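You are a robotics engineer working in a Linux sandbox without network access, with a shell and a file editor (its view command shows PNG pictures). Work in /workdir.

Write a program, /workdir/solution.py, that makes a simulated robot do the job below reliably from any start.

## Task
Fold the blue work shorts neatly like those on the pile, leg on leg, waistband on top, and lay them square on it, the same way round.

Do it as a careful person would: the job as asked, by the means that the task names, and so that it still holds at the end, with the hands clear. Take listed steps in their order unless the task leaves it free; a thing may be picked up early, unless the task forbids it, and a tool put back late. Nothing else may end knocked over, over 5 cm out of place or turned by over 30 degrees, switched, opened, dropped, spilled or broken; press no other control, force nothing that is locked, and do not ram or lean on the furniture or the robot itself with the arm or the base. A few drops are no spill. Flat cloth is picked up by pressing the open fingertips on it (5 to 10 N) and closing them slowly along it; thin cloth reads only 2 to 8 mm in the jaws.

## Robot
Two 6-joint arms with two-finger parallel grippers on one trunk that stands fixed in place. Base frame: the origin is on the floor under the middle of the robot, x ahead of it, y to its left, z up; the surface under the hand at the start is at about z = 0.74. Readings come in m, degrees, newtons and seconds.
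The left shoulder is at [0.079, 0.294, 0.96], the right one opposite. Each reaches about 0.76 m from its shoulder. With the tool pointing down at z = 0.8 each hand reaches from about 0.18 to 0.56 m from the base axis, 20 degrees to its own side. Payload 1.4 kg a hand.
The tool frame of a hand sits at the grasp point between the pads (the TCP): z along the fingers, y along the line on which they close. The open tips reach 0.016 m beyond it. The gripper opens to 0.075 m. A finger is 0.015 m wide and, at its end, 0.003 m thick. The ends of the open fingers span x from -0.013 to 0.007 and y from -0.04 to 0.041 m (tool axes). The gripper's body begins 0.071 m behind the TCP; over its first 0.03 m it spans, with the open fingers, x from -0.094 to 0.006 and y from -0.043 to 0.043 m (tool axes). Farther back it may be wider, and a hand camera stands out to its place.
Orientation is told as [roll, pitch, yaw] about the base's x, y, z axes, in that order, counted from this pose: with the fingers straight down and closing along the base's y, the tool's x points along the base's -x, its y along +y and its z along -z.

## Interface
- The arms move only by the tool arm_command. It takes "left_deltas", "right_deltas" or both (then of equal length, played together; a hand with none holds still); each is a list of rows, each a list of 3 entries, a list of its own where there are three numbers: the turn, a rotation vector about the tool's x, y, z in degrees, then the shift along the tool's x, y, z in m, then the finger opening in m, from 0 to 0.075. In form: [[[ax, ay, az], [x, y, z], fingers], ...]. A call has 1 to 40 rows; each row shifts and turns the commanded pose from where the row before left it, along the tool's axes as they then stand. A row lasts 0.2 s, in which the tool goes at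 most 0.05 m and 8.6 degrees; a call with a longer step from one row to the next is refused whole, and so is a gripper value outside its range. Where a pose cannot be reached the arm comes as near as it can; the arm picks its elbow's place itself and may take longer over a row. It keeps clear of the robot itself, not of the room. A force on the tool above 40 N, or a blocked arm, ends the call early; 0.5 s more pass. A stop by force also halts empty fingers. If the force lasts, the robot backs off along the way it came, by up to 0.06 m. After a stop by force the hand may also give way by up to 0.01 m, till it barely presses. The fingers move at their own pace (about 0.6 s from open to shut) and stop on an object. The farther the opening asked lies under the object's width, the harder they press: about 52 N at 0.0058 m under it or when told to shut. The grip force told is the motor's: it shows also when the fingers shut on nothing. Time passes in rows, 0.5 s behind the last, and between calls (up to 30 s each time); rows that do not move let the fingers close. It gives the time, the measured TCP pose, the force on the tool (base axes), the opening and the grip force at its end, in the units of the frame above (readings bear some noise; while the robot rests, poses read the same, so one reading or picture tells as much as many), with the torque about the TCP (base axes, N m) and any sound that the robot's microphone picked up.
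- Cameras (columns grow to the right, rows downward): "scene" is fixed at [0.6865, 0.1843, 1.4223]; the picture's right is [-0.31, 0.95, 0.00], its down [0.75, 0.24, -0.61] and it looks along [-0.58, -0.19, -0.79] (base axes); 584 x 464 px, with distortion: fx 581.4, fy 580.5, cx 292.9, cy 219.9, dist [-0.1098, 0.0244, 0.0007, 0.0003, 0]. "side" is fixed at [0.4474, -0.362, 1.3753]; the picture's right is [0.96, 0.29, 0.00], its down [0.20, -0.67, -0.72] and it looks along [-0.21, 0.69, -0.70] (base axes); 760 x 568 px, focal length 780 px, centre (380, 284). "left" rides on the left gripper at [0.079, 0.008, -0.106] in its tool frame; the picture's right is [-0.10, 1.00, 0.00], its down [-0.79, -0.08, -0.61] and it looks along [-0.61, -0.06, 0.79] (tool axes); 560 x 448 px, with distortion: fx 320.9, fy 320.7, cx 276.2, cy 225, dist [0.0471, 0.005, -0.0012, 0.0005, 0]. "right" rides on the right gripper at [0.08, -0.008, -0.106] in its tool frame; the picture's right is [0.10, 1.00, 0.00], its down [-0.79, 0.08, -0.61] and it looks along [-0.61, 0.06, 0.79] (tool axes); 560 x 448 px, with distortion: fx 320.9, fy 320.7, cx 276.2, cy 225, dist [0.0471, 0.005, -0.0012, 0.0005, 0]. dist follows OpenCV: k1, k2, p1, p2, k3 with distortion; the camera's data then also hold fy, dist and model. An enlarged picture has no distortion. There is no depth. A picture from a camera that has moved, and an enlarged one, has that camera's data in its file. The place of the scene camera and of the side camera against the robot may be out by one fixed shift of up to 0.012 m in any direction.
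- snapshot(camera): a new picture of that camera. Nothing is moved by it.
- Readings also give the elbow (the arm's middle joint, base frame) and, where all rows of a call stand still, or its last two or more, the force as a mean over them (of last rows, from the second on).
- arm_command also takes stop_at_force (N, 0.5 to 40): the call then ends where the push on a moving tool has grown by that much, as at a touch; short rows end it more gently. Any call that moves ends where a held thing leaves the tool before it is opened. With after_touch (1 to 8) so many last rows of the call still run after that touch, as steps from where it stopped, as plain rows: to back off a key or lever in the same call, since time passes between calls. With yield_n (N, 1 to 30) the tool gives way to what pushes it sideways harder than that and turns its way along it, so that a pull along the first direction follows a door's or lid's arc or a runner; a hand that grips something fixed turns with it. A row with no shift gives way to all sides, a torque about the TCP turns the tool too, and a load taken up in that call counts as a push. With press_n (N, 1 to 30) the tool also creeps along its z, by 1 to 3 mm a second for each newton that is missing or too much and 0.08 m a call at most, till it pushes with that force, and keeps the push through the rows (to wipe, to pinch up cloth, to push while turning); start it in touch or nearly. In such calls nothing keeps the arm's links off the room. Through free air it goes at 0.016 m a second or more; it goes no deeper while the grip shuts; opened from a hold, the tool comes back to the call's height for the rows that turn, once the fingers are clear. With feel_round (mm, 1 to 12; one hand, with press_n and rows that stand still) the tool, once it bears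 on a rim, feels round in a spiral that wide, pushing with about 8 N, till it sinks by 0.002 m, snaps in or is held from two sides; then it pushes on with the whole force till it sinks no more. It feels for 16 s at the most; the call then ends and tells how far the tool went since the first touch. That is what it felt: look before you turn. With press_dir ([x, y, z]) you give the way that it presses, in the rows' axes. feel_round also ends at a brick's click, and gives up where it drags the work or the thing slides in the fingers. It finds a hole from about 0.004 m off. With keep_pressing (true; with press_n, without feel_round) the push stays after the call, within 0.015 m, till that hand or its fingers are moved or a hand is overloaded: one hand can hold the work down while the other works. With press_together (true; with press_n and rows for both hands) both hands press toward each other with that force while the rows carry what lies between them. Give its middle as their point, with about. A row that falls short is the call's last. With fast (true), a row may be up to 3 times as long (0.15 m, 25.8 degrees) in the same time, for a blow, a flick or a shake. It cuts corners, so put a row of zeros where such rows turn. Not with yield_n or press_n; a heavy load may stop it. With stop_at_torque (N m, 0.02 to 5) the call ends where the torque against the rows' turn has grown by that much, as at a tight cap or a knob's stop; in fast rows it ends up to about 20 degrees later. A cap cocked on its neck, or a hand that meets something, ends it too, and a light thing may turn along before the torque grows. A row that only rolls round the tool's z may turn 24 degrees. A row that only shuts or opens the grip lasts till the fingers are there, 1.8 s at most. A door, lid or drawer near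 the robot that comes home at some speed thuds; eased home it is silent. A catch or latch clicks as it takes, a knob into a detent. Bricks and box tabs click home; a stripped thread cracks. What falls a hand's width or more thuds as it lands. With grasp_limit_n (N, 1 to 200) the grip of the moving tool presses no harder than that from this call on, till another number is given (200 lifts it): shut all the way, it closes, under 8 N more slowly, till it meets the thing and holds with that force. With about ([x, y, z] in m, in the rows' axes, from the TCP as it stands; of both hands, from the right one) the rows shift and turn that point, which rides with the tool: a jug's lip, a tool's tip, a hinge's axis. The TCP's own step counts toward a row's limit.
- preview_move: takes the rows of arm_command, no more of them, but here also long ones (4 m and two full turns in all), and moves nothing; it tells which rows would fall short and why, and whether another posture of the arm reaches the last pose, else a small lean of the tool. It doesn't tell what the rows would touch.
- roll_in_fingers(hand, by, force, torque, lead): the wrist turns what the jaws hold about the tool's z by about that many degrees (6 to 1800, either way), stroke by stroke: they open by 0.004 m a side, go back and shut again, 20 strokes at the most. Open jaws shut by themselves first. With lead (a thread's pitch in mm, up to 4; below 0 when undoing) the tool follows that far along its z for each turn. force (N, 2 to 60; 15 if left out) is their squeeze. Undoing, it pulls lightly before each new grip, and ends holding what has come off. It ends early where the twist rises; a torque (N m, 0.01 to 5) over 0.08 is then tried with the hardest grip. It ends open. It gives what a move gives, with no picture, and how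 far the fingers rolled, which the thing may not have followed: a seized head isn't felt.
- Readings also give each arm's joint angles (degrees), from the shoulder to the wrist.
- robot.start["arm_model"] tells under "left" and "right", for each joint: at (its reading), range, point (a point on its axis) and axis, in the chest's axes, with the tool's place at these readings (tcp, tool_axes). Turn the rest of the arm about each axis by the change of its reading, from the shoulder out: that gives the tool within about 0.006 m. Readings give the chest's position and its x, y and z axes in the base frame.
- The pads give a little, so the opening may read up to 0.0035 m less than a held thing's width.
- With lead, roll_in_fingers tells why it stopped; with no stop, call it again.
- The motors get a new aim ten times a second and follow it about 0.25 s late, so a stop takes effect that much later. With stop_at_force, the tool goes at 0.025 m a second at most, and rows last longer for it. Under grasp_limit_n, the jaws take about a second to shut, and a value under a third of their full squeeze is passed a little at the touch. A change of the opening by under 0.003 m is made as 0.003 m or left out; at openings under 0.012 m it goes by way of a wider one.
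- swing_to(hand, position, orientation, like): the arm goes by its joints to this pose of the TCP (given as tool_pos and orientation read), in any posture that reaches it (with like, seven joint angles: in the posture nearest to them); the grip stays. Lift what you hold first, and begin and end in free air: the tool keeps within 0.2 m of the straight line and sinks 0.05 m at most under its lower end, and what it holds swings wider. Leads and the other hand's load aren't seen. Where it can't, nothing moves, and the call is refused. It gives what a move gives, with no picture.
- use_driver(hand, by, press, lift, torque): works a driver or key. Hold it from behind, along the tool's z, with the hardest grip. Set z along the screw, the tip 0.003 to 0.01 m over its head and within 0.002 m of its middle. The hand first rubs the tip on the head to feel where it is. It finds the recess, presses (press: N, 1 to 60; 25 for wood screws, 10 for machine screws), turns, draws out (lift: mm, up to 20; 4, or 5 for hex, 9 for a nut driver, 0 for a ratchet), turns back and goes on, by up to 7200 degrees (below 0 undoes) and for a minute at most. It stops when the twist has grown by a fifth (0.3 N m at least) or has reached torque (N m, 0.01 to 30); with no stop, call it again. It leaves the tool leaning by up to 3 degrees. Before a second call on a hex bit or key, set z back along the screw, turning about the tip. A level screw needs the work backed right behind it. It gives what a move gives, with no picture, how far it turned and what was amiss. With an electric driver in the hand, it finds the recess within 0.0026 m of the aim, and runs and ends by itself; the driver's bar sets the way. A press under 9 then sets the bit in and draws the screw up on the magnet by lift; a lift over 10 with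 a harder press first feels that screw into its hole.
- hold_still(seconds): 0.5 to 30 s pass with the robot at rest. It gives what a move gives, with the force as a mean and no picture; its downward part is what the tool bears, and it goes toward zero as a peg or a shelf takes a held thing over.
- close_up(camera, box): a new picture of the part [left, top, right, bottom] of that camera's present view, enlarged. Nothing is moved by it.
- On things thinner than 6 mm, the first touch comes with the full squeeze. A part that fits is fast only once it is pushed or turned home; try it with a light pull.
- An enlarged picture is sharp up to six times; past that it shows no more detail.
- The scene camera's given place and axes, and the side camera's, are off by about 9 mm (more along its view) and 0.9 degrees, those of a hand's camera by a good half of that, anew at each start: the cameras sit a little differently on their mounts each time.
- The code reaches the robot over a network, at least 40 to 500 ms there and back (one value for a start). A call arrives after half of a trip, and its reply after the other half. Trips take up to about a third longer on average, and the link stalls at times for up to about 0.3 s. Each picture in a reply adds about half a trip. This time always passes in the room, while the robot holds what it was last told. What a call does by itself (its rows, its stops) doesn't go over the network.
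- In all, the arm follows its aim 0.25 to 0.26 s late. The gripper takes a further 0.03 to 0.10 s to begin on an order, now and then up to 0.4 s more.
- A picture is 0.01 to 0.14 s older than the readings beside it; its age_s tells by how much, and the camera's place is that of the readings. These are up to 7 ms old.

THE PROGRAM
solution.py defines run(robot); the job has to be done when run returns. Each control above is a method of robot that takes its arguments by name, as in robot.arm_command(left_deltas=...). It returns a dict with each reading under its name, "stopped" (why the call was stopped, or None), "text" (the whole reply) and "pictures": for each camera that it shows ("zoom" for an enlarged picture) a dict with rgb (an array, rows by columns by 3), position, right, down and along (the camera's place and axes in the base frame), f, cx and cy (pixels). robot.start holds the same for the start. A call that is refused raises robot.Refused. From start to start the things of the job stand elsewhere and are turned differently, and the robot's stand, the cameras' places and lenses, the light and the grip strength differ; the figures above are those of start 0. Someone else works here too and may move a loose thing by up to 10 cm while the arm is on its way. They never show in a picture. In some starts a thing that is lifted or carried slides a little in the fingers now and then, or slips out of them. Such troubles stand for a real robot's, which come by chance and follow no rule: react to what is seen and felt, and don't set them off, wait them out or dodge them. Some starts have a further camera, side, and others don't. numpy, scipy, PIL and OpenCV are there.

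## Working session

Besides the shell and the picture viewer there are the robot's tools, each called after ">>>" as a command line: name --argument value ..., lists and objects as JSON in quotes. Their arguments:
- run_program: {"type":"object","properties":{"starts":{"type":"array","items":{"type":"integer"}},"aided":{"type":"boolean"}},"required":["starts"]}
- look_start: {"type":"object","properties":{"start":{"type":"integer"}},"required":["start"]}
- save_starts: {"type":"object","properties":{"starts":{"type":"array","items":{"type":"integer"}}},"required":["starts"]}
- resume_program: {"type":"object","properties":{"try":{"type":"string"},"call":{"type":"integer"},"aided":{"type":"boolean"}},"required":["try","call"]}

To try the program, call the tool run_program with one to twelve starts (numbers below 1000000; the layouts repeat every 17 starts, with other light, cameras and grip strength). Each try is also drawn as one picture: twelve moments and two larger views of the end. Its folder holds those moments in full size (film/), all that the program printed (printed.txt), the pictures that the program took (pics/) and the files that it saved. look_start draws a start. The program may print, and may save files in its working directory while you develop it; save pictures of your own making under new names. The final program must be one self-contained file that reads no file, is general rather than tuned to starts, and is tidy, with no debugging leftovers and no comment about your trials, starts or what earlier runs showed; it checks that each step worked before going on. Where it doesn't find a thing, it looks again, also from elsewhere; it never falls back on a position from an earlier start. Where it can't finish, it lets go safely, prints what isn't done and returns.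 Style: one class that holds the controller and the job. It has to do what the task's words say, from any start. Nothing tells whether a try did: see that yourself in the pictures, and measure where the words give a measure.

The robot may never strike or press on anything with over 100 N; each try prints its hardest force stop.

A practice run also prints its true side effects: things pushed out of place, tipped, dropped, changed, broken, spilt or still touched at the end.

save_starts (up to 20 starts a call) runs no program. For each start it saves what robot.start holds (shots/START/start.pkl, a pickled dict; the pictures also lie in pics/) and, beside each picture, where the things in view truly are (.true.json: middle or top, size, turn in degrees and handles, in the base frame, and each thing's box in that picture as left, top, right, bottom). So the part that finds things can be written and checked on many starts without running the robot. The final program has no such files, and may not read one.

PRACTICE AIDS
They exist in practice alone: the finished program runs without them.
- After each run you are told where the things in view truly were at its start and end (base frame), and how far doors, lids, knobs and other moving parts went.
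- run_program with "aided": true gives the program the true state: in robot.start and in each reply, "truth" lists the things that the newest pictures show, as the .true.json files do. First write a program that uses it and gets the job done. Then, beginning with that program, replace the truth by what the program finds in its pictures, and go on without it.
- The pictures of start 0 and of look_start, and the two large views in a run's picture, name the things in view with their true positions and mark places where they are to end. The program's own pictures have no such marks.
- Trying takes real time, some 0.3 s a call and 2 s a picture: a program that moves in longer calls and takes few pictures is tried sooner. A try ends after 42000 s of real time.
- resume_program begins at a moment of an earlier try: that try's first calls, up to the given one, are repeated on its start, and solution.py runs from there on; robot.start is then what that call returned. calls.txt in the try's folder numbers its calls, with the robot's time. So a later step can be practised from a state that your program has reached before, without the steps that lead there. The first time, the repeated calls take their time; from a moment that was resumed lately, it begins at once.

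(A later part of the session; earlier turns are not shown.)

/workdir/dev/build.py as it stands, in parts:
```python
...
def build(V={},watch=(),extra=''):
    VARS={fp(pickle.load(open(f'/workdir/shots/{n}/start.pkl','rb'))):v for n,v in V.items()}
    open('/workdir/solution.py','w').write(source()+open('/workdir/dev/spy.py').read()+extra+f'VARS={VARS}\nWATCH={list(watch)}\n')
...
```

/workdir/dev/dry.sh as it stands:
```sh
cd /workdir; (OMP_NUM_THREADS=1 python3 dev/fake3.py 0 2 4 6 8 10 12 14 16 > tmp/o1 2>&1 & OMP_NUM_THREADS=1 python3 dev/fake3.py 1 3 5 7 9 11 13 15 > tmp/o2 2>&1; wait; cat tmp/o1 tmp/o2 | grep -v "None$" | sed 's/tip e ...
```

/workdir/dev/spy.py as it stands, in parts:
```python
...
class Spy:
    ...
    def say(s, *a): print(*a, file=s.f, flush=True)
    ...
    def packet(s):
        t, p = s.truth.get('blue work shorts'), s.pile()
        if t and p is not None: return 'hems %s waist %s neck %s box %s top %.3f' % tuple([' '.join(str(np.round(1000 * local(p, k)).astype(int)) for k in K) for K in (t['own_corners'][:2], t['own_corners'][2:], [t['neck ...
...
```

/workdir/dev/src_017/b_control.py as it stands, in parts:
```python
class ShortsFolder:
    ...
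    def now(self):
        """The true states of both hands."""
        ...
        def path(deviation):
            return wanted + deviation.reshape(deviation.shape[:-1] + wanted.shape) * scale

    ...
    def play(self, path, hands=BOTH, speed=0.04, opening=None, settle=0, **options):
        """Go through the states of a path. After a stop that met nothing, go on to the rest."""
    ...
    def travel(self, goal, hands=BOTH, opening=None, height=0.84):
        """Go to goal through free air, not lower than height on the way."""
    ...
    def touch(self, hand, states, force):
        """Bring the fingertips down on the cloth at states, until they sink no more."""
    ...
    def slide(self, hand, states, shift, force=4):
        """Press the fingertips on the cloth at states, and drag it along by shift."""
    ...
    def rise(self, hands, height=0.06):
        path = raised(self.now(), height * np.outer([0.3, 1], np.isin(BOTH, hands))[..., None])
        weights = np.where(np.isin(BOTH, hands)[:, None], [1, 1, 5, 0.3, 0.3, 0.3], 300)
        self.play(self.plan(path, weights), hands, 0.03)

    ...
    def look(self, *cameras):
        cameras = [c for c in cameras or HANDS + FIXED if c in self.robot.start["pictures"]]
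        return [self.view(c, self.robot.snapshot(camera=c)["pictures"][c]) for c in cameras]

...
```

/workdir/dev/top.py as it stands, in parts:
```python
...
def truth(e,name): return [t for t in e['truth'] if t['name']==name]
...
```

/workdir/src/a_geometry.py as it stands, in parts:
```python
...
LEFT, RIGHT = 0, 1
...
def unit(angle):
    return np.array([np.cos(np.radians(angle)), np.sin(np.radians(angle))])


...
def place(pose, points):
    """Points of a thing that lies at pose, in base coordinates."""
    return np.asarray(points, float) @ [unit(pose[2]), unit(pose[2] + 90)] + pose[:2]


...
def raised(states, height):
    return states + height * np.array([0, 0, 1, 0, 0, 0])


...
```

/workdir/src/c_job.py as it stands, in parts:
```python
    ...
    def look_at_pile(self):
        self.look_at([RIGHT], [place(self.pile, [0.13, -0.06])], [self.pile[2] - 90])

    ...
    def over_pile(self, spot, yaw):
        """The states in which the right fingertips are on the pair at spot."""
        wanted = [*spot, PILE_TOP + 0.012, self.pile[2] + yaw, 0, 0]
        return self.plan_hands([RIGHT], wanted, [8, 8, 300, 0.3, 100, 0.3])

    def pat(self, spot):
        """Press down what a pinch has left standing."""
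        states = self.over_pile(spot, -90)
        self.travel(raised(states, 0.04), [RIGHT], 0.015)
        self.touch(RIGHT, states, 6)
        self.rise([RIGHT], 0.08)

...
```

>>> save_starts --starts '[106,123,140,115,132,103,108,114,113,104,109,105]'

```text
shots/106: start.pkl, pics/000_scene.true.json, pics/000_right.true.json, pics/000_left.true.json, pics/000_side.true.json
shots/123: start.pkl, pics/000_scene.true.json, pics/000_right.true.json, pics/000_left.true.json, pics/000_side.true.json
shots/140: start.pkl, pics/000_scene.true.json, pics/000_right.true.json, pics/000_left.true.json, pics/000_side.true.json
shots/115: start.pkl, pics/000_scene.true.json, pics/000_right.true.json, pics/000_left.true.json, pics/000_side.true.json
shots/132: start.pkl, pics/000_scene.true.json, pics/000_right.true.json, pics/000_left.true.json, pics/000_side.true.json
shots/103: start.pkl, pics/000_scene.true.json, pics/000_right.true.json, pics/000_left.true.json, pics/000_side.true.json
shots/108: start.pkl, pics/000_scene.true.json, pics/000_right.true.json, pics/000_left.true.json, pics/000_side.true.json
shots/114: start.pkl, pics/000_scene.true.json, pics/000_right.true.json, pics/000_left.true.json, pics/000_side.true.json
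shots/113: start.pkl, pics/000_scene.true.json, pics/000_right.true.json, pics/000_left.true.json, pics/000_side.true.json
shots/104: start.pkl, pics/000_scene.true.json, pics/000_right.true.json, pics/000_left.true.json, pics/000_side.true.json
shots/109: start.pkl, pics/000_scene.true.json, pics/000_right.true.json, pics/000_left.true.json, pics/000_side.true.json
shots/105: start.pkl, pics/000_scene.true.json, pics/000_right.true.json, pics/000_left.true.json, pics/000_side.true.json
```

```bash
cd /workdir; cat > dev/v3.py <<'E'
import sys;sys.path.insert(0,'dev');from build import *
V={106:dict(REACH=0.79,TOW=44),123:dict(TOW=55,LATERAL=0.85),140:dict(REACH=0.78,TOW=48,LATERAL=0.4),115:dict(REACH=0.785,TOW=44),132:dict(TOW=60,LATERAL=1.0),103:{},108:dict(X='pat'),114:dict(X='pat'),113:dict(X='stroke'),104:dict(X='stroke'),109:dict(X='slide'),105:dict(X='slide')}
extra='''
def after(c, spy):
    X=getattr(c,'X','leg');P=c.pile
    def note():
        c.look_at_pile();c.look('right');t=spy.truth['blue work shorts'];spy.say('    after',X,spy.packet(),[k[2] for k in t['own_corners']])
    t=spy.truth['blue work shorts'];spy.say('    before',X,spy.packet(),[k[2] for k in t['own_corners']])
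    if X=='leg': c.slide(RIGHT,c.over_pile(place(P,[0.165,-0.255]),0),0.02*unit(P[2]-90),3)
    if X=='pat': c.pat(place(P,[0.245,-0.175]));c.pat(place(P,[0.215,-0.19]))
    if X=='slide':
        S=c.over_pile(place(P,[0.23,-0.15]),-45);c.travel(raised(S,0.03),[RIGHT],0.04);c.touch(RIGHT,S,2);W=np.array([c.now()]*3);W[:,RIGHT,2]+=0.002;W[:,RIGHT,:2]+=np.outer([0,.5,1],0.06*unit(P[2]-50));c.play(W,[RIGHT],0.02);c.rise([RIGHT])
    if X=='stroke':
        S=c.over_pile(place(P,[0.235,-0.13]),-90);c.travel(raised(S,0.03),[RIGHT],0.05);c.touch(RIGHT,S,2);W=np.array([c.now()]*3);W[:,RIGHT,2]+=0.006;W[:,RIGHT,:2]+=np.outer([0,.5,1],0.09*unit(P[2]-80));c.play(W,[RIGHT],0.02);c.rise([RIGHT])
    note()
'''
build(V,[('let_go',('scene','right'))],extra)
E
python3 dev/v3.py; (OMP_NUM_THREADS=1 python3 dev/fake3.py 106 123 140 115 132 103 > tmp/o1 2>&1 & OMP_NUM_THREADS=1 python3 dev/fake3.py 108 114 113 104 109 105 > tmp/o2 2>&1; wait; cat tmp/o1 tmp/o2 | grep -v "None$" | sed 's/tip err.*//' | cut -c1-150 | tr '\n' ' ' | sed 's/ \([0-9]* cpu\)/\n\1/g;s/  */ /g'; echo)
```

```text
EXC Traceback (most recent call last): File "solution", line 1080, in run File "solution", line 1090, in after KeyError: 'blue work shorts' 
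106 cpu 16 landing (array([ 0.337, -0.373, 5.71 ]), 28) [ 0.253 -0.472 5.71 ] EXC Traceback (most recent call last): File "solution", line 1080, in run File "solution", line 1090, in after KeyError: 'blue work shorts' 
123 cpu 15 landing (array([ 0.334, -0.351, 2.393]), 32) [ 0.264 -0.46 2.393] EXC Traceback (most recent call last): File "solution", line 1080, in run File "solution", line 1090, in after KeyError: 'blue work shorts' 
140 cpu 14 landing (array([ 0.368, -0.339, 1.621]), 34) [ 0.264 -0.461 1.621] EXC Traceback (most recent call last): File "solution", line 1080, in run File "solution", line 1090, in after KeyError: 'blue work shorts' 
115 cpu 19 landing (array([ 0.353, -0.354, 2.574]), 32) [ 0.256 -0.456 2.574] EXC Traceback (most recent call last): File "solution", line 1080, in run File "solution", line 1090, in after KeyError: 'blue work shorts' 
132 cpu 22 landing (array([ 0.349, -0.334, -4.378]), 38) [ 0.276 -0.442 -4.378] EXC Traceback (most recent call last): File "solution", line 1080, in run File "solution", line 1090, in after KeyError: 'blue work shorts' 
103 cpu 19 landing (array([ 0.274, -0.372, -2.418]), 32) [ 0.195 -0.448 -2.418] EXC Traceback (most recent call last): File "solution", line 1080, in run File "solution", line 1090, in after KeyError: 'blue work shorts' 
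108 cpu 21 landing (array([ 0.275, -0.271, 4.034]), 8) [ 0.275 -0.271 4.034] EXC Traceback (most recent call last): File "solution", line 1080, in run File "solution", line 1090, in after KeyError: 'blue work shorts' 
114 cpu 18 landing (array([ 0.254, -0.382, 2.712]), 24) [ 0.234 -0.404 2.712] EXC Traceback (most recent call last): File "solution", line 1080, in run File "solution", line 1090, in after KeyError: 'blue work shorts' 
113 cpu 18 landing (array([ 0.27 , -0.332, -4.947]), 26) [ 0.27 -0.332 -4.947] EXC Traceback (most recent call last): File "solution", line 1080, in run File "solution", line 1090, in after KeyError: 'blue work shorts' 
104 cpu 12 landing (array([ 0.214, -0.36 , 3.744]), 14) [ 0.214 -0.36 3.744] EXC Traceback (most recent call last): File "solution", line 1080, in run File "solution", line 1090, in after KeyError: 'blue work shorts' 
109 cpu 19 landing (array([ 0.262, -0.251, 0.315]), 8) [ 0.262 -0.251 0.315] EXC Traceback (most recent call last): File "solution", line 1080, in run File "solution", line 1090, in after KeyError: 'blue work shorts' 
105 cpu 18 tight smooth_edge<run<run [8, 28] 0.007 landing (array([ 0.237, -0.357, 1.641]), 20) [ 0.237 -0.357 1.641] 
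```

```bash
cd /workdir; wc -l src/*.py solution.py; cat dev/v3.py
```

```text
   372 src/a_geometry.py
   274 src/b_control.py
   359 src/c_job.py
  1099 solution.py
  2104 total
import sys;sys.path.insert(0,'dev');from build import *
V={106:dict(REACH=0.79,TOW=44),123:dict(TOW=55,LATERAL=0.85),140:dict(REACH=0.78,TOW=48,LATERAL=0.4),115:dict(REACH=0.785,TOW=44),132:dict(TOW=60,LATERAL=1.0),103:{},108:dict(X='pat'),114:dict(X='pat'),113:dict(X='stroke'),104:dict(X='stroke'),109:dict(X='slide'),105:dict(X='slide')}
extra='''
def after(c, spy):
    X=getattr(c,'X','leg');P=c.pile
    def note():
        c.look_at_pile();c.look('right');t=spy.truth['blue work shorts'];spy.say('    after',X,spy.packet(),[k[2] for k in t['own_corners']])
    t=spy.truth['blue work shorts'];spy.say('    before',X,spy.packet(),[k[2] for k in t['own_corners']])
    if X=='leg': c.slide(RIGHT,c.over_pile(place(P,[0.165,-0.255]),0),0.02*unit(P[2]-90),3)
    if X=='pat': c.pat(place(P,[0.245,-0.175]));c.pat(place(P,[0.215,-0.19]))
    if X=='slide':
        S=c.over_pile(place(P,[0.23,-0.15]),-45);c.travel(raised(S,0.03),[RIGHT],0.04);c.touch(RIGHT,S,2);W=np.array([c.now()]*3);W[:,RIGHT,2]+=0.002;W[:,RIGHT,:2]+=np.outer([0,.5,1],0.06*unit(P[2]-50));c.play(W,[RIGHT],0.02);c.rise([RIGHT])
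    if X=='stroke':
        S=c.over_pile(place(P,[0.235,-0.13]),-90);c.travel(raised(S,0.03),[RIGHT],0.05);c.touch(RIGHT,S,2);W=np.array([c.now()]*3);W[:,RIGHT,2]+=0.006;W[:,RIGHT,:2]+=np.outer([0,.5,1],0.09*unit(P[2]-80));c.play(W,[RIGHT],0.02);c.rise([RIGHT])
    note()
'''
build(V,[('let_go',('scene','right'))],extra)
```

>>> run_program --starts '[106,123,140,115,132,103,108,114,113,104,109,105]' --aided true

```text
start 106: the program ran to its end; ended at 83 s after 51 calls; force stops 0; side effects: none; picture: runs/019_start106/film.png
truly, at the start (base frame, m): blue work shorts middle [0.433, -0.11, 0.743], its own corners (two of the hem, then the upper outer ends) [[0.195, 0.207, 0.746], [0.195, -0.427, 0.746], [0.675, -0.308, 0.747], [0.674, 0.085, 0.751]], the middle of its top edge [0.675, -0.11, 0.742], 100% lying open; yellow duster middle [0.342, 0.358, 0.756], its own corners [[0.371, 0.33, 0.743], [0.343, 0.224, 0.741], [0.267, 0.376, 0.766], [0.403, 0.457, 0.741]], 28% lying open; folded blue shorts middle [0.406, -0.617, 0.764], turned -92.0 degrees; folded blue shorts middle [0.412, -0.611, 0.748], turned -94.0 degrees
truly, at the end (base frame, m): blue work shorts middle [0.433, -0.11, 0.743], its own corners (two of the hem, then the upper outer ends) [[0.195, 0.207, 0.746], [0.195, -0.427, 0.746], [0.675, -0.308, 0.747], [0.674, 0.085, 0.751]], the middle of its top edge [0.675, -0.11, 0.742], 100% lying open; yellow duster middle [0.342, 0.358, 0.756], its own corners [[0.371, 0.33, 0.743], [0.343, 0.224, 0.741], [0.267, 0.376, 0.766], [0.403, 0.457, 0.741]], 28% lying open; folded blue shorts middle [0.406, -0.617, 0.764], turned -92.0 degrees; folded blue shorts middle [0.412, -0.611, 0.748], turned -94.0 degrees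; red sealant bottle middle [0.203, 0.544, 0.775], turned 22.0 degrees; black caddy middle [0.385, 0.66, 0.753], turned 0.0 degrees; purple threadlocker bottle middle [0.203, 0.602, 0.775], turned 22.0 degrees; yellow oil bottle middle [0.203, 0.66, 0.779], turned 22.0 degrees
Not done: no spread shorts were found
EXC , in place
    return np.asarray(points, float) @ [unit(pose[2]), unit(pose[2] + 90)] + pose[:2]
                                             ~~~~^^^
TypeError: 'NoneType' object is not subscriptable

{'REACH': 0.79, 'TOW': 44} t=82 hems [-101  658] [-79  24] waist [397 160] [382 552] neck [390 358] box [-101  658] [-79  24] [397 160] [382 552] top 0.758

start 123: the program ran to its end; ended at 219 s after 133 calls; force stops 0; side effects: none; picture: runs/019_start123/film.png
truly, at the start (base frame, m): blue work shorts middle [0.433, -0.11, 0.743], its own corners (two of the hem, then the upper outer ends) [[0.195, 0.207, 0.746], [0.195, -0.427, 0.746], [0.675, -0.308, 0.747], [0.674, 0.085, 0.751]], the middle of its top edge [0.675, -0.11, 0.742], 100% lying open; yellow duster middle [0.342, 0.358, 0.756], its own corners [[0.371, 0.33, 0.743], [0.343, 0.224, 0.741], [0.267, 0.376, 0.766], [0.403, 0.457, 0.741]], 28% lying open; folded blue shorts middle [0.406, -0.617, 0.764], turned -92.0 degrees; folded blue shorts middle [0.412, -0.611, 0.748], turned -94.0 degrees
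truly, at the end (base frame, m): blue work shorts middle [0.408, -0.606, 0.781], its own corners (two of the hem, then the upper outer ends) [[0.427, -0.726, 0.773], [0.466, -0.791, 0.756], [0.555, -0.674, 0.769], [0.54, -0.674, 0.797]], the middle of its top edge [0.563, -0.487, 0.788], 31% lying open; folded blue shorts middle [0.406, -0.617, 0.764], turned -92.0 degrees; yellow duster middle [0.342, 0.358, 0.756], its own corners [[0.371, 0.33, 0.743], [0.343, 0.224, 0.741], [0.267, 0.376, 0.766], [0.403, 0.457, 0.741]], 28% lying open; folded blue shorts middle [0.412, -0.611, 0.748], turned -94.0 degrees
{'TOW': 55, 'LATERAL': 0.85} t=219 hems [ 164 -267] [ 205 -330] waist [ 290 -210] [ 275 -211] neck [291 -23] box [  13 -284] [ 205 -330] [291 -23] [ 34 -11] top 0.806

start 140: the program ran to its end; ended at 220 s after 130 calls; force stops 0; side effects: none; picture: runs/019_start140/film.png
truly, at the start (base frame, m): blue work shorts middle [0.433, -0.11, 0.743], its own corners (two of the hem, then the upper outer ends) [[0.195, 0.207, 0.746], [0.195, -0.427, 0.746], [0.675, -0.308, 0.747], [0.674, 0.085, 0.751]], the middle of its top edge [0.675, -0.11, 0.742], 100% lying open; yellow duster middle [0.342, 0.358, 0.756], its own corners [[0.371, 0.33, 0.743], [0.343, 0.224, 0.741], [0.267, 0.376, 0.766], [0.403, 0.457, 0.741]], 28% lying open; folded blue shorts middle [0.406, -0.617, 0.764], turned -92.0 degrees; folded blue shorts middle [0.412, -0.611, 0.748], turned -94.0 degrees
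truly, at the end (base frame, m): blue work shorts middle [0.413, -0.615, 0.782], its own corners (two of the hem, then the upper outer ends) [[0.475, -0.7, 0.774], [0.464, -0.776, 0.772], [0.55, -0.699, 0.756], [0.539, -0.694, 0.791]], the middle of its top edge [0.571, -0.51, 0.783], 29% lying open; folded blue shorts middle [0.406, -0.617, 0.764], turned -92.0 degrees; folded blue shorts middle [0.412, -0.611, 0.748], turned -94.0 degrees; yellow duster middle [0.342, 0.358, 0.756], its own corners [[0.371, 0.33, 0.743], [0.343, 0.224, 0.741], [0.267, 0.376, 0.766], [0.403, 0.457, 0.741]], 28% lying open; red sealant bottle middle [0.203, 0.544, 0.775], turned 22.0 degrees
{'REACH': 0.78, 'TOW': 48, 'LATERAL': 0.4} t=220 hems [ 211 -239] [ 203 -315] waist [ 286 -235] [ 275 -231] neck [300 -46] box [  26 -296] [ 203 -315] [300 -46] [ 42 -20] top 0.805

start 115: the program ran to its end; ended at 226 s after 142 calls; force stops 0; side effects: none; picture: runs/019_start115/film.png
truly, at the start (base frame, m): blue work shorts middle [0.483, -0.11, 0.743], its own corners (two of the hem, then the upper outer ends) [[0.245, 0.207, 0.746], [0.245, -0.427, 0.746], [0.725, -0.308, 0.747], [0.724, 0.085, 0.751]], the middle of its top edge [0.725, -0.11, 0.742], 100% lying open; yellow duster middle [0.392, 0.358, 0.756], its own corners [[0.421, 0.33, 0.743], [0.393, 0.224, 0.741], [0.318, 0.376, 0.766], [0.453, 0.457, 0.741]], 28% lying open; folded blue shorts middle [0.425, -0.615, 0.764], turned -86.0 degrees; folded blue shorts middle [0.43, -0.609, 0.748], turned -89.0 degrees
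truly, at the end (base frame, m): blue work shorts middle [0.427, -0.607, 0.782], its own corners (two of the hem, then the upper outer ends) [[0.503, -0.755, 0.765], [0.507, -0.775, 0.758], [0.578, -0.66, 0.768], [0.556, -0.68, 0.791]], the middle of its top edge [0.572, -0.49, 0.794], 30% lying open; yellow duster middle [0.392, 0.358, 0.756], its own corners [[0.421, 0.33, 0.743], [0.393, 0.224, 0.741], [0.318, 0.376, 0.766], [0.453, 0.457, 0.741]], 28% lying open; folded blue shorts middle [0.425, -0.615, 0.764], turned -86.0 degrees; folded blue shorts middle [0.43, -0.609, 0.748], turned -89.0 degrees
{'REACH': 0.785, 'TOW': 44} t=225 hems [ 207 -304] [ 210 -324] waist [ 288 -214] [ 265 -232] neck [294 -44] box [   2 -272] [ 210 -324] [295 -36] [ 49 -10] top 0.814

start 132: the program ran to its end; ended at 217 s after 143 calls; force stops 0; side effects: none; picture: runs/019_start132/film.png
truly, at the start (base frame, m): blue work shorts middle [0.483, -0.11, 0.743], its own corners (two of the hem, then the upper outer ends) [[0.245, 0.207, 0.746], [0.245, -0.427, 0.746], [0.725, -0.308, 0.747], [0.724, 0.085, 0.751]], the middle of its top edge [0.725, -0.11, 0.742], 100% lying open; yellow duster middle [0.392, 0.358, 0.756], its own corners [[0.421, 0.33, 0.743], [0.393, 0.224, 0.741], [0.318, 0.376, 0.766], [0.453, 0.457, 0.741]], 28% lying open; folded blue shorts middle [0.425, -0.615, 0.764], turned -86.0 degrees; folded blue shorts middle [0.43, -0.609, 0.748], turned -89.0 degrees
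truly, at the end (base frame, m): blue work shorts middle [0.42, -0.603, 0.781], its own corners (two of the hem, then the upper outer ends) [[0.489, -0.725, 0.773], [0.505, -0.765, 0.76], [0.576, -0.657, 0.774], [0.562, -0.647, 0.8]], the middle of its top edge [0.558, -0.464, 0.785], 31% lying open; folded blue shorts middle [0.425, -0.615, 0.764], turned -86.0 degrees; yellow duster middle [0.392, 0.358, 0.756], its own corners [[0.421, 0.33, 0.743], [0.393, 0.224, 0.741], [0.318, 0.376, 0.766], [0.453, 0.457, 0.741]], 28% lying open; folded blue shorts middle [0.43, -0.609, 0.748], turned -89.0 degrees; red sealant bottle middle [0.253, 0.544, 0.775], turned 22.0 degrees; purple threadlocker bottle middle [0.253, 0.602, 0.775], turned 22.0 degrees; black caddy middle [0.435, 0.66, 0.753], turned 0.0 degrees; yellow oil bottle middle [0.253, 0.66, 0.779], turned 22.0 degrees
{'TOW': 60, 'LATERAL': 1.0} t=217 hems [ 195 -273] [ 208 -314] waist [ 287 -211] [ 273 -200] neck [282 -17] box [ 24 -11] [  15 -289] [ 208 -314] [282 -17] top 0.804

start 103: the program ran to its end; ended at 257 s after 136 calls; force stops 0; side effects: none; picture: runs/019_start103/film.png
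truly, at the start (base frame, m): blue work shorts middle [0.433, -0.11, 0.743], its own corners (two of the hem, then the upper outer ends) [[0.195, 0.207, 0.746], [0.195, -0.427, 0.746], [0.675, -0.308, 0.747], [0.674, 0.085, 0.751]], the middle of its top edge [0.675, -0.11, 0.742], 100% lying open; yellow duster middle [0.342, 0.358, 0.756], its own corners [[0.371, 0.33, 0.743], [0.343, 0.224, 0.741], [0.267, 0.376, 0.766], [0.403, 0.457, 0.741]], 28% lying open; folded blue shorts middle [0.328, -0.615, 0.764], turned -89.0 degrees; folded blue shorts middle [0.334, -0.609, 0.748], turned -91.0 degrees
truly, at the end (base frame, m): blue work shorts middle [0.32, -0.599, 0.781], its own corners (two of the hem, then the upper outer ends) [[0.348, -0.717, 0.773], [0.402, -0.772, 0.754], [0.469, -0.659, 0.776], [0.46, -0.649, 0.796]], the middle of its top edge [0.463, -0.466, 0.784], 31% lying open; folded blue shorts middle [0.328, -0.615, 0.764], turned -89.0 degrees; folded blue shorts middle [0.333, -0.609, 0.748], turned -91.0 degrees; yellow duster middle [0.342, 0.358, 0.756], its own corners [[0.371, 0.33, 0.743], [0.343, 0.224, 0.741], [0.267, 0.376, 0.766], [0.403, 0.457, 0.741]], 28% lying open; red sealant bottle middle [0.203, 0.544, 0.775], turned 22.0 degrees; black caddy middle [0.385, 0.66, 0.753], turned 0.0 degrees; purple threadlocker bottle middle [0.203, 0.602, 0.775], turned 22.0 degrees; yellow oil bottle middle [0.203, 0.66, 0.779], turned 22.0 degrees
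{} t=256 hems [ 157 -261] [ 210 -317] waist [ 279 -205] [ 270 -195] neck [277 -12] box [ 17 -14] [  15 -280] [ 210 -317] [277 -12] top 0.800

start 108: the program ran to its end; ended at 238 s after 169 calls; force stops 0; side effects: none; picture: runs/019_start108/film.png
truly, at the start (base frame, m): blue work shorts middle [0.533, 0.09, 0.743], its own corners (two of the hem, then the upper outer ends) [[0.295, 0.407, 0.746], [0.295, -0.227, 0.746], [0.775, -0.108, 0.747], [0.774, 0.285, 0.751]], the middle of its top edge [0.775, 0.09, 0.742], 100% lying open; yellow duster middle [0.442, 0.558, 0.756], its own corners [[0.471, 0.53, 0.743], [0.443, 0.424, 0.741], [0.367, 0.576, 0.766], [0.503, 0.657, 0.741]], 28% lying open; folded blue shorts middle [0.426, -0.422, 0.764], turned -90.0 degrees; folded blue shorts middle [0.432, -0.416, 0.748], turned -93.0 degrees
truly, at the end (base frame, m): blue work shorts middle [0.413, -0.405, 0.782], its own corners (two of the hem, then the upper outer ends) [[0.441, -0.585, 0.772], [0.503, -0.564, 0.773], [0.568, -0.47, 0.778], [0.568, -0.454, 0.794]], the middle of its top edge [0.572, -0.275, 0.781], 33% lying open; folded blue shorts middle [0.426, -0.422, 0.764], turned -90.0 degrees; folded blue shorts middle [0.432, -0.416, 0.748], turned -93.0 degrees; yellow duster middle [0.442, 0.558, 0.756], its own corners [[0.471, 0.53, 0.743], [0.443, 0.424, 0.741], [0.367, 0.576, 0.766], [0.503, 0.657, 0.741]], 28% lying open
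{'X': 'pat'} t=238 hems [ 154 -322] [ 216 -300] waist [ 281 -206] [ 281 -191] neck [285 -12] box [  -4 -279] [ 216 -300] [285 -11] [27 -4] top 0.811

start 114: the program ran to its end; ended at 89 s after 83 calls; force stops 0; side effects: none; picture: runs/019_start114/film.png
truly, at the start (base frame, m): blue work shorts middle [0.433, -0.06, 0.743], its own corners (two of the hem, then the upper outer ends) [[0.195, 0.257, 0.746], [0.195, -0.377, 0.746], [0.675, -0.258, 0.747], [0.674, 0.135, 0.751]], the middle of its top edge [0.675, -0.06, 0.742], 100% lying open; folded blue shorts middle [0.331, -0.569, 0.764], turned -86.0 degrees; folded blue shorts middle [0.336, -0.563, 0.748], turned -89.0 degrees; yellow duster middle [0.342, 0.408, 0.756], its own corners [[0.371, 0.38, 0.743], [0.343, 0.274, 0.741], [0.268, 0.426, 0.766], [0.403, 0.507, 0.741]], 28% lying open
truly, at the end (base frame, m): blue work shorts middle [0.434, -0.062, 0.743], its own corners (two of the hem, then the upper outer ends) [[0.285, 0.074, 0.77], [0.196, -0.378, 0.744], [0.674, -0.258, 0.745], [0.674, 0.136, 0.75]], the middle of its top edge [0.674, -0.059, 0.742], 96% lying open; folded blue shorts middle [0.331, -0.569, 0.764], turned -86.0 degrees; folded blue shorts middle [0.336, -0.563, 0.748], turned -89.0 degrees; yellow duster middle [0.342, 0.408, 0.756], its own corners [[0.371, 0.38, 0.743], [0.343, 0.274, 0.741], [0.268, 0.426, 0.766], [0.403, 0.507, 0.741]], 28% lying open
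Not done: the left hand gets no hold of the shorts
{'X': 'pat'} t=88 hems [138 486] [18 41] waist [503 128] [530 521] neck [517 326] box [ 59 561] [18 41] [503 128] [530 521] top 0.770

start 113: the program ran to its end; ended at 196 s after 131 calls; force stops 0; side effects: none; picture: runs/019_start113/film.png
truly, at the start (base frame, m): blue work shorts middle [0.433, -0.01, 0.743], its own corners (two of the hem, then the upper outer ends) [[0.195, 0.307, 0.746], [0.195, -0.327, 0.746], [0.675, -0.208, 0.747], [0.674, 0.185, 0.751]], the middle of its top edge [0.675, -0.01, 0.742], 100% lying open; folded blue shorts middle [0.394, -0.508, 0.764], turned -94.0 degrees; folded blue shorts middle [0.4, -0.502, 0.748], turned -97.0 degrees; yellow duster middle [0.342, 0.458, 0.756], its own corners [[0.371, 0.43, 0.743], [0.343, 0.324, 0.741], [0.268, 0.476, 0.766], [0.403, 0.557, 0.741]], 28% lying open
truly, at the end (base frame, m): blue work shorts middle [0.379, -0.49, 0.781], its own corners (two of the hem, then the upper outer ends) [[0.403, -0.684, 0.759], [0.442, -0.677, 0.771], [0.536, -0.538, 0.775], [0.515, -0.551, 0.799]], the middle of its top edge [0.536, -0.361, 0.793], 33% lying open; folded blue shorts middle [0.394, -0.508, 0.764], turned -94.0 degrees; folded blue shorts middle [0.4, -0.502, 0.748], turned -97.0 degrees; yellow duster middle [0.342, 0.458, 0.756], its own corners [[0.371, 0.43, 0.743], [0.343, 0.324, 0.741], [0.268, 0.476, 0.766], [0.403, 0.557, 0.741]], 28% lying open; red sealant bottle middle [0.203, 0.644, 0.775], turned 22.0 degrees
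{'X': 'stroke'} t=196 hems [ 160 -333] [ 199 -324] waist [ 283 -179] [ 263 -193] neck [270  -2] box [   3 -290] [ 199 -324] [271   4] [16 -7] top 0.804

start 104: the program ran to its end; ended at 242 s after 130 calls; force stops 0; side effects: none; picture: runs/019_start104/film.png
truly, at the start (base frame, m): blue work shorts middle [0.433, -0.01, 0.743], its own corners (two of the hem, then the upper outer ends) [[0.195, 0.307, 0.746], [0.195, -0.327, 0.746], [0.675, -0.208, 0.747], [0.674, 0.185, 0.751]], the middle of its top edge [0.675, -0.01, 0.742], 100% lying open; folded blue shorts middle [0.365, -0.507, 0.764], turned -89.0 degrees; folded blue shorts middle [0.37, -0.5, 0.748], turned -92.0 degrees
truly, at the end (base frame, m): blue work shorts middle [0.349, -0.486, 0.781], its own corners (two of the hem, then the upper outer ends) [[0.357, -0.678, 0.755], [0.427, -0.665, 0.774], [0.52, -0.513, 0.774], [0.5, -0.541, 0.787]], the middle of its top edge [0.501, -0.347, 0.796], 34% lying open; folded blue shorts middle [0.365, -0.507, 0.764], turned -89.0 degrees; folded blue shorts middle [0.37, -0.5, 0.748], turned -92.0 degrees; yellow duster middle [0.342, 0.458, 0.756], its own corners [[0.371, 0.43, 0.743], [0.343, 0.324, 0.741], [0.268, 0.476, 0.766], [0.403, 0.557, 0.741]], 28% lying open
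{'X': 'stroke'} t=241 hems [ 128 -329] [ 198 -318] waist [ 294 -167] [ 273 -195] neck [278  -1] box [28 -4] [   7 -306] [ 198 -318] [279   7] top 0.811

start 109: the program ran to its end; ended at 229 s after 147 calls; force stops 0; side effects: work shorts is still touched; picture: runs/019_start109/film.png
truly, at the start (base frame, m): blue work shorts middle [0.433, 0.09, 0.743], its own corners (two of the hem, then the upper outer ends) [[0.195, 0.407, 0.746], [0.195, -0.227, 0.746], [0.675, -0.108, 0.747], [0.674, 0.285, 0.751]], the middle of its top edge [0.675, 0.09, 0.742], 100% lying open; yellow duster middle [0.342, 0.558, 0.756], its own corners [[0.371, 0.53, 0.743], [0.343, 0.424, 0.741], [0.268, 0.576, 0.766], [0.403, 0.657, 0.741]], 28% lying open; folded blue shorts middle [0.407, -0.406, 0.764], turned -89.0 degrees
truly, at the end (base frame, m): blue work shorts middle [0.402, -0.394, 0.781], its own corners (two of the hem, then the upper outer ends) [[0.448, -0.567, 0.772], [0.469, -0.578, 0.763], [0.562, -0.452, 0.771], [0.542, -0.435, 0.8]], the middle of its top edge [0.548, -0.256, 0.783], 32% lying open; folded blue shorts middle [0.406, -0.406, 0.764], turned -89.0 degrees; folded blue shorts middle [0.412, -0.4, 0.748], turned -91.0 degrees; yellow duster middle [0.342, 0.558, 0.756], its own corners [[0.371, 0.53, 0.743], [0.343, 0.424, 0.741], [0.268, 0.576, 0.766], [0.403, 0.657, 0.741]], 28% lying open; red scrap tray middle [0.45, -0.835, 0.754], turned -90.0 degrees
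EXC                                      ~~~~~~^^^^^^^^^^^^^^^^
  File "solution.py", line 532, in play
    raise RuntimeError("an arm was stopped on its way")
RuntimeError: an arm was stopped on its way

{'X': 'slide'} t=228 hems [ 177 -319] [ 199 -332] waist [ 294 -207] [ 273 -186] neck [284 -11] box [ 24 -13] [  21 -286] [ 199 -332] [284 -11] top 0.804

start 105: the program ran to its end; ended at 196 s after 130 calls; force stops 0; side effects: none; picture: runs/019_start105/film.png
truly, at the start (base frame, m): blue work shorts middle [0.433, -0.01, 0.743], its own corners (two of the hem, then the upper outer ends) [[0.195, 0.307, 0.746], [0.195, -0.327, 0.746], [0.675, -0.208, 0.747], [0.674, 0.185, 0.751]], the middle of its top edge [0.675, -0.01, 0.742], 100% lying open; yellow duster middle [0.342, 0.458, 0.756], its own corners [[0.371, 0.43, 0.743], [0.343, 0.324, 0.741], [0.268, 0.476, 0.766], [0.403, 0.557, 0.741]], 28% lying open; folded blue shorts middle [0.329, -0.509, 0.764], turned -86.0 degrees; folded blue shorts middle [0.334, -0.503, 0.748], turned -89.0 degrees
truly, at the end (base frame, m): blue work shorts middle [0.311, -0.491, 0.781], its own corners (two of the hem, then the upper outer ends) [[0.342, -0.668, 0.765], [0.39, -0.658, 0.777], [0.469, -0.518, 0.773], [0.47, -0.536, 0.791]], the middle of its top edge [0.452, -0.344, 0.791], 32% lying open; folded blue shorts middle [0.329, -0.509, 0.764], turned -86.0 degrees; folded blue shorts middle [0.334, -0.503, 0.748], turned -89.0 degrees; yellow duster middle [0.342, 0.458, 0.756], its own corners [[0.371, 0.43, 0.743], [0.343, 0.324, 0.741], [0.268, 0.476, 0.766], [0.403, 0.557, 0.741]], 28% lying open
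{'X': 'slide'} t=196 hems [ 141 -318] [ 189 -311] waist [ 278 -177] [ 278 -195] neck [273  -2] box [ 20 -10] [   6 -294] [ 189 -311] [272   2] top 0.803
```

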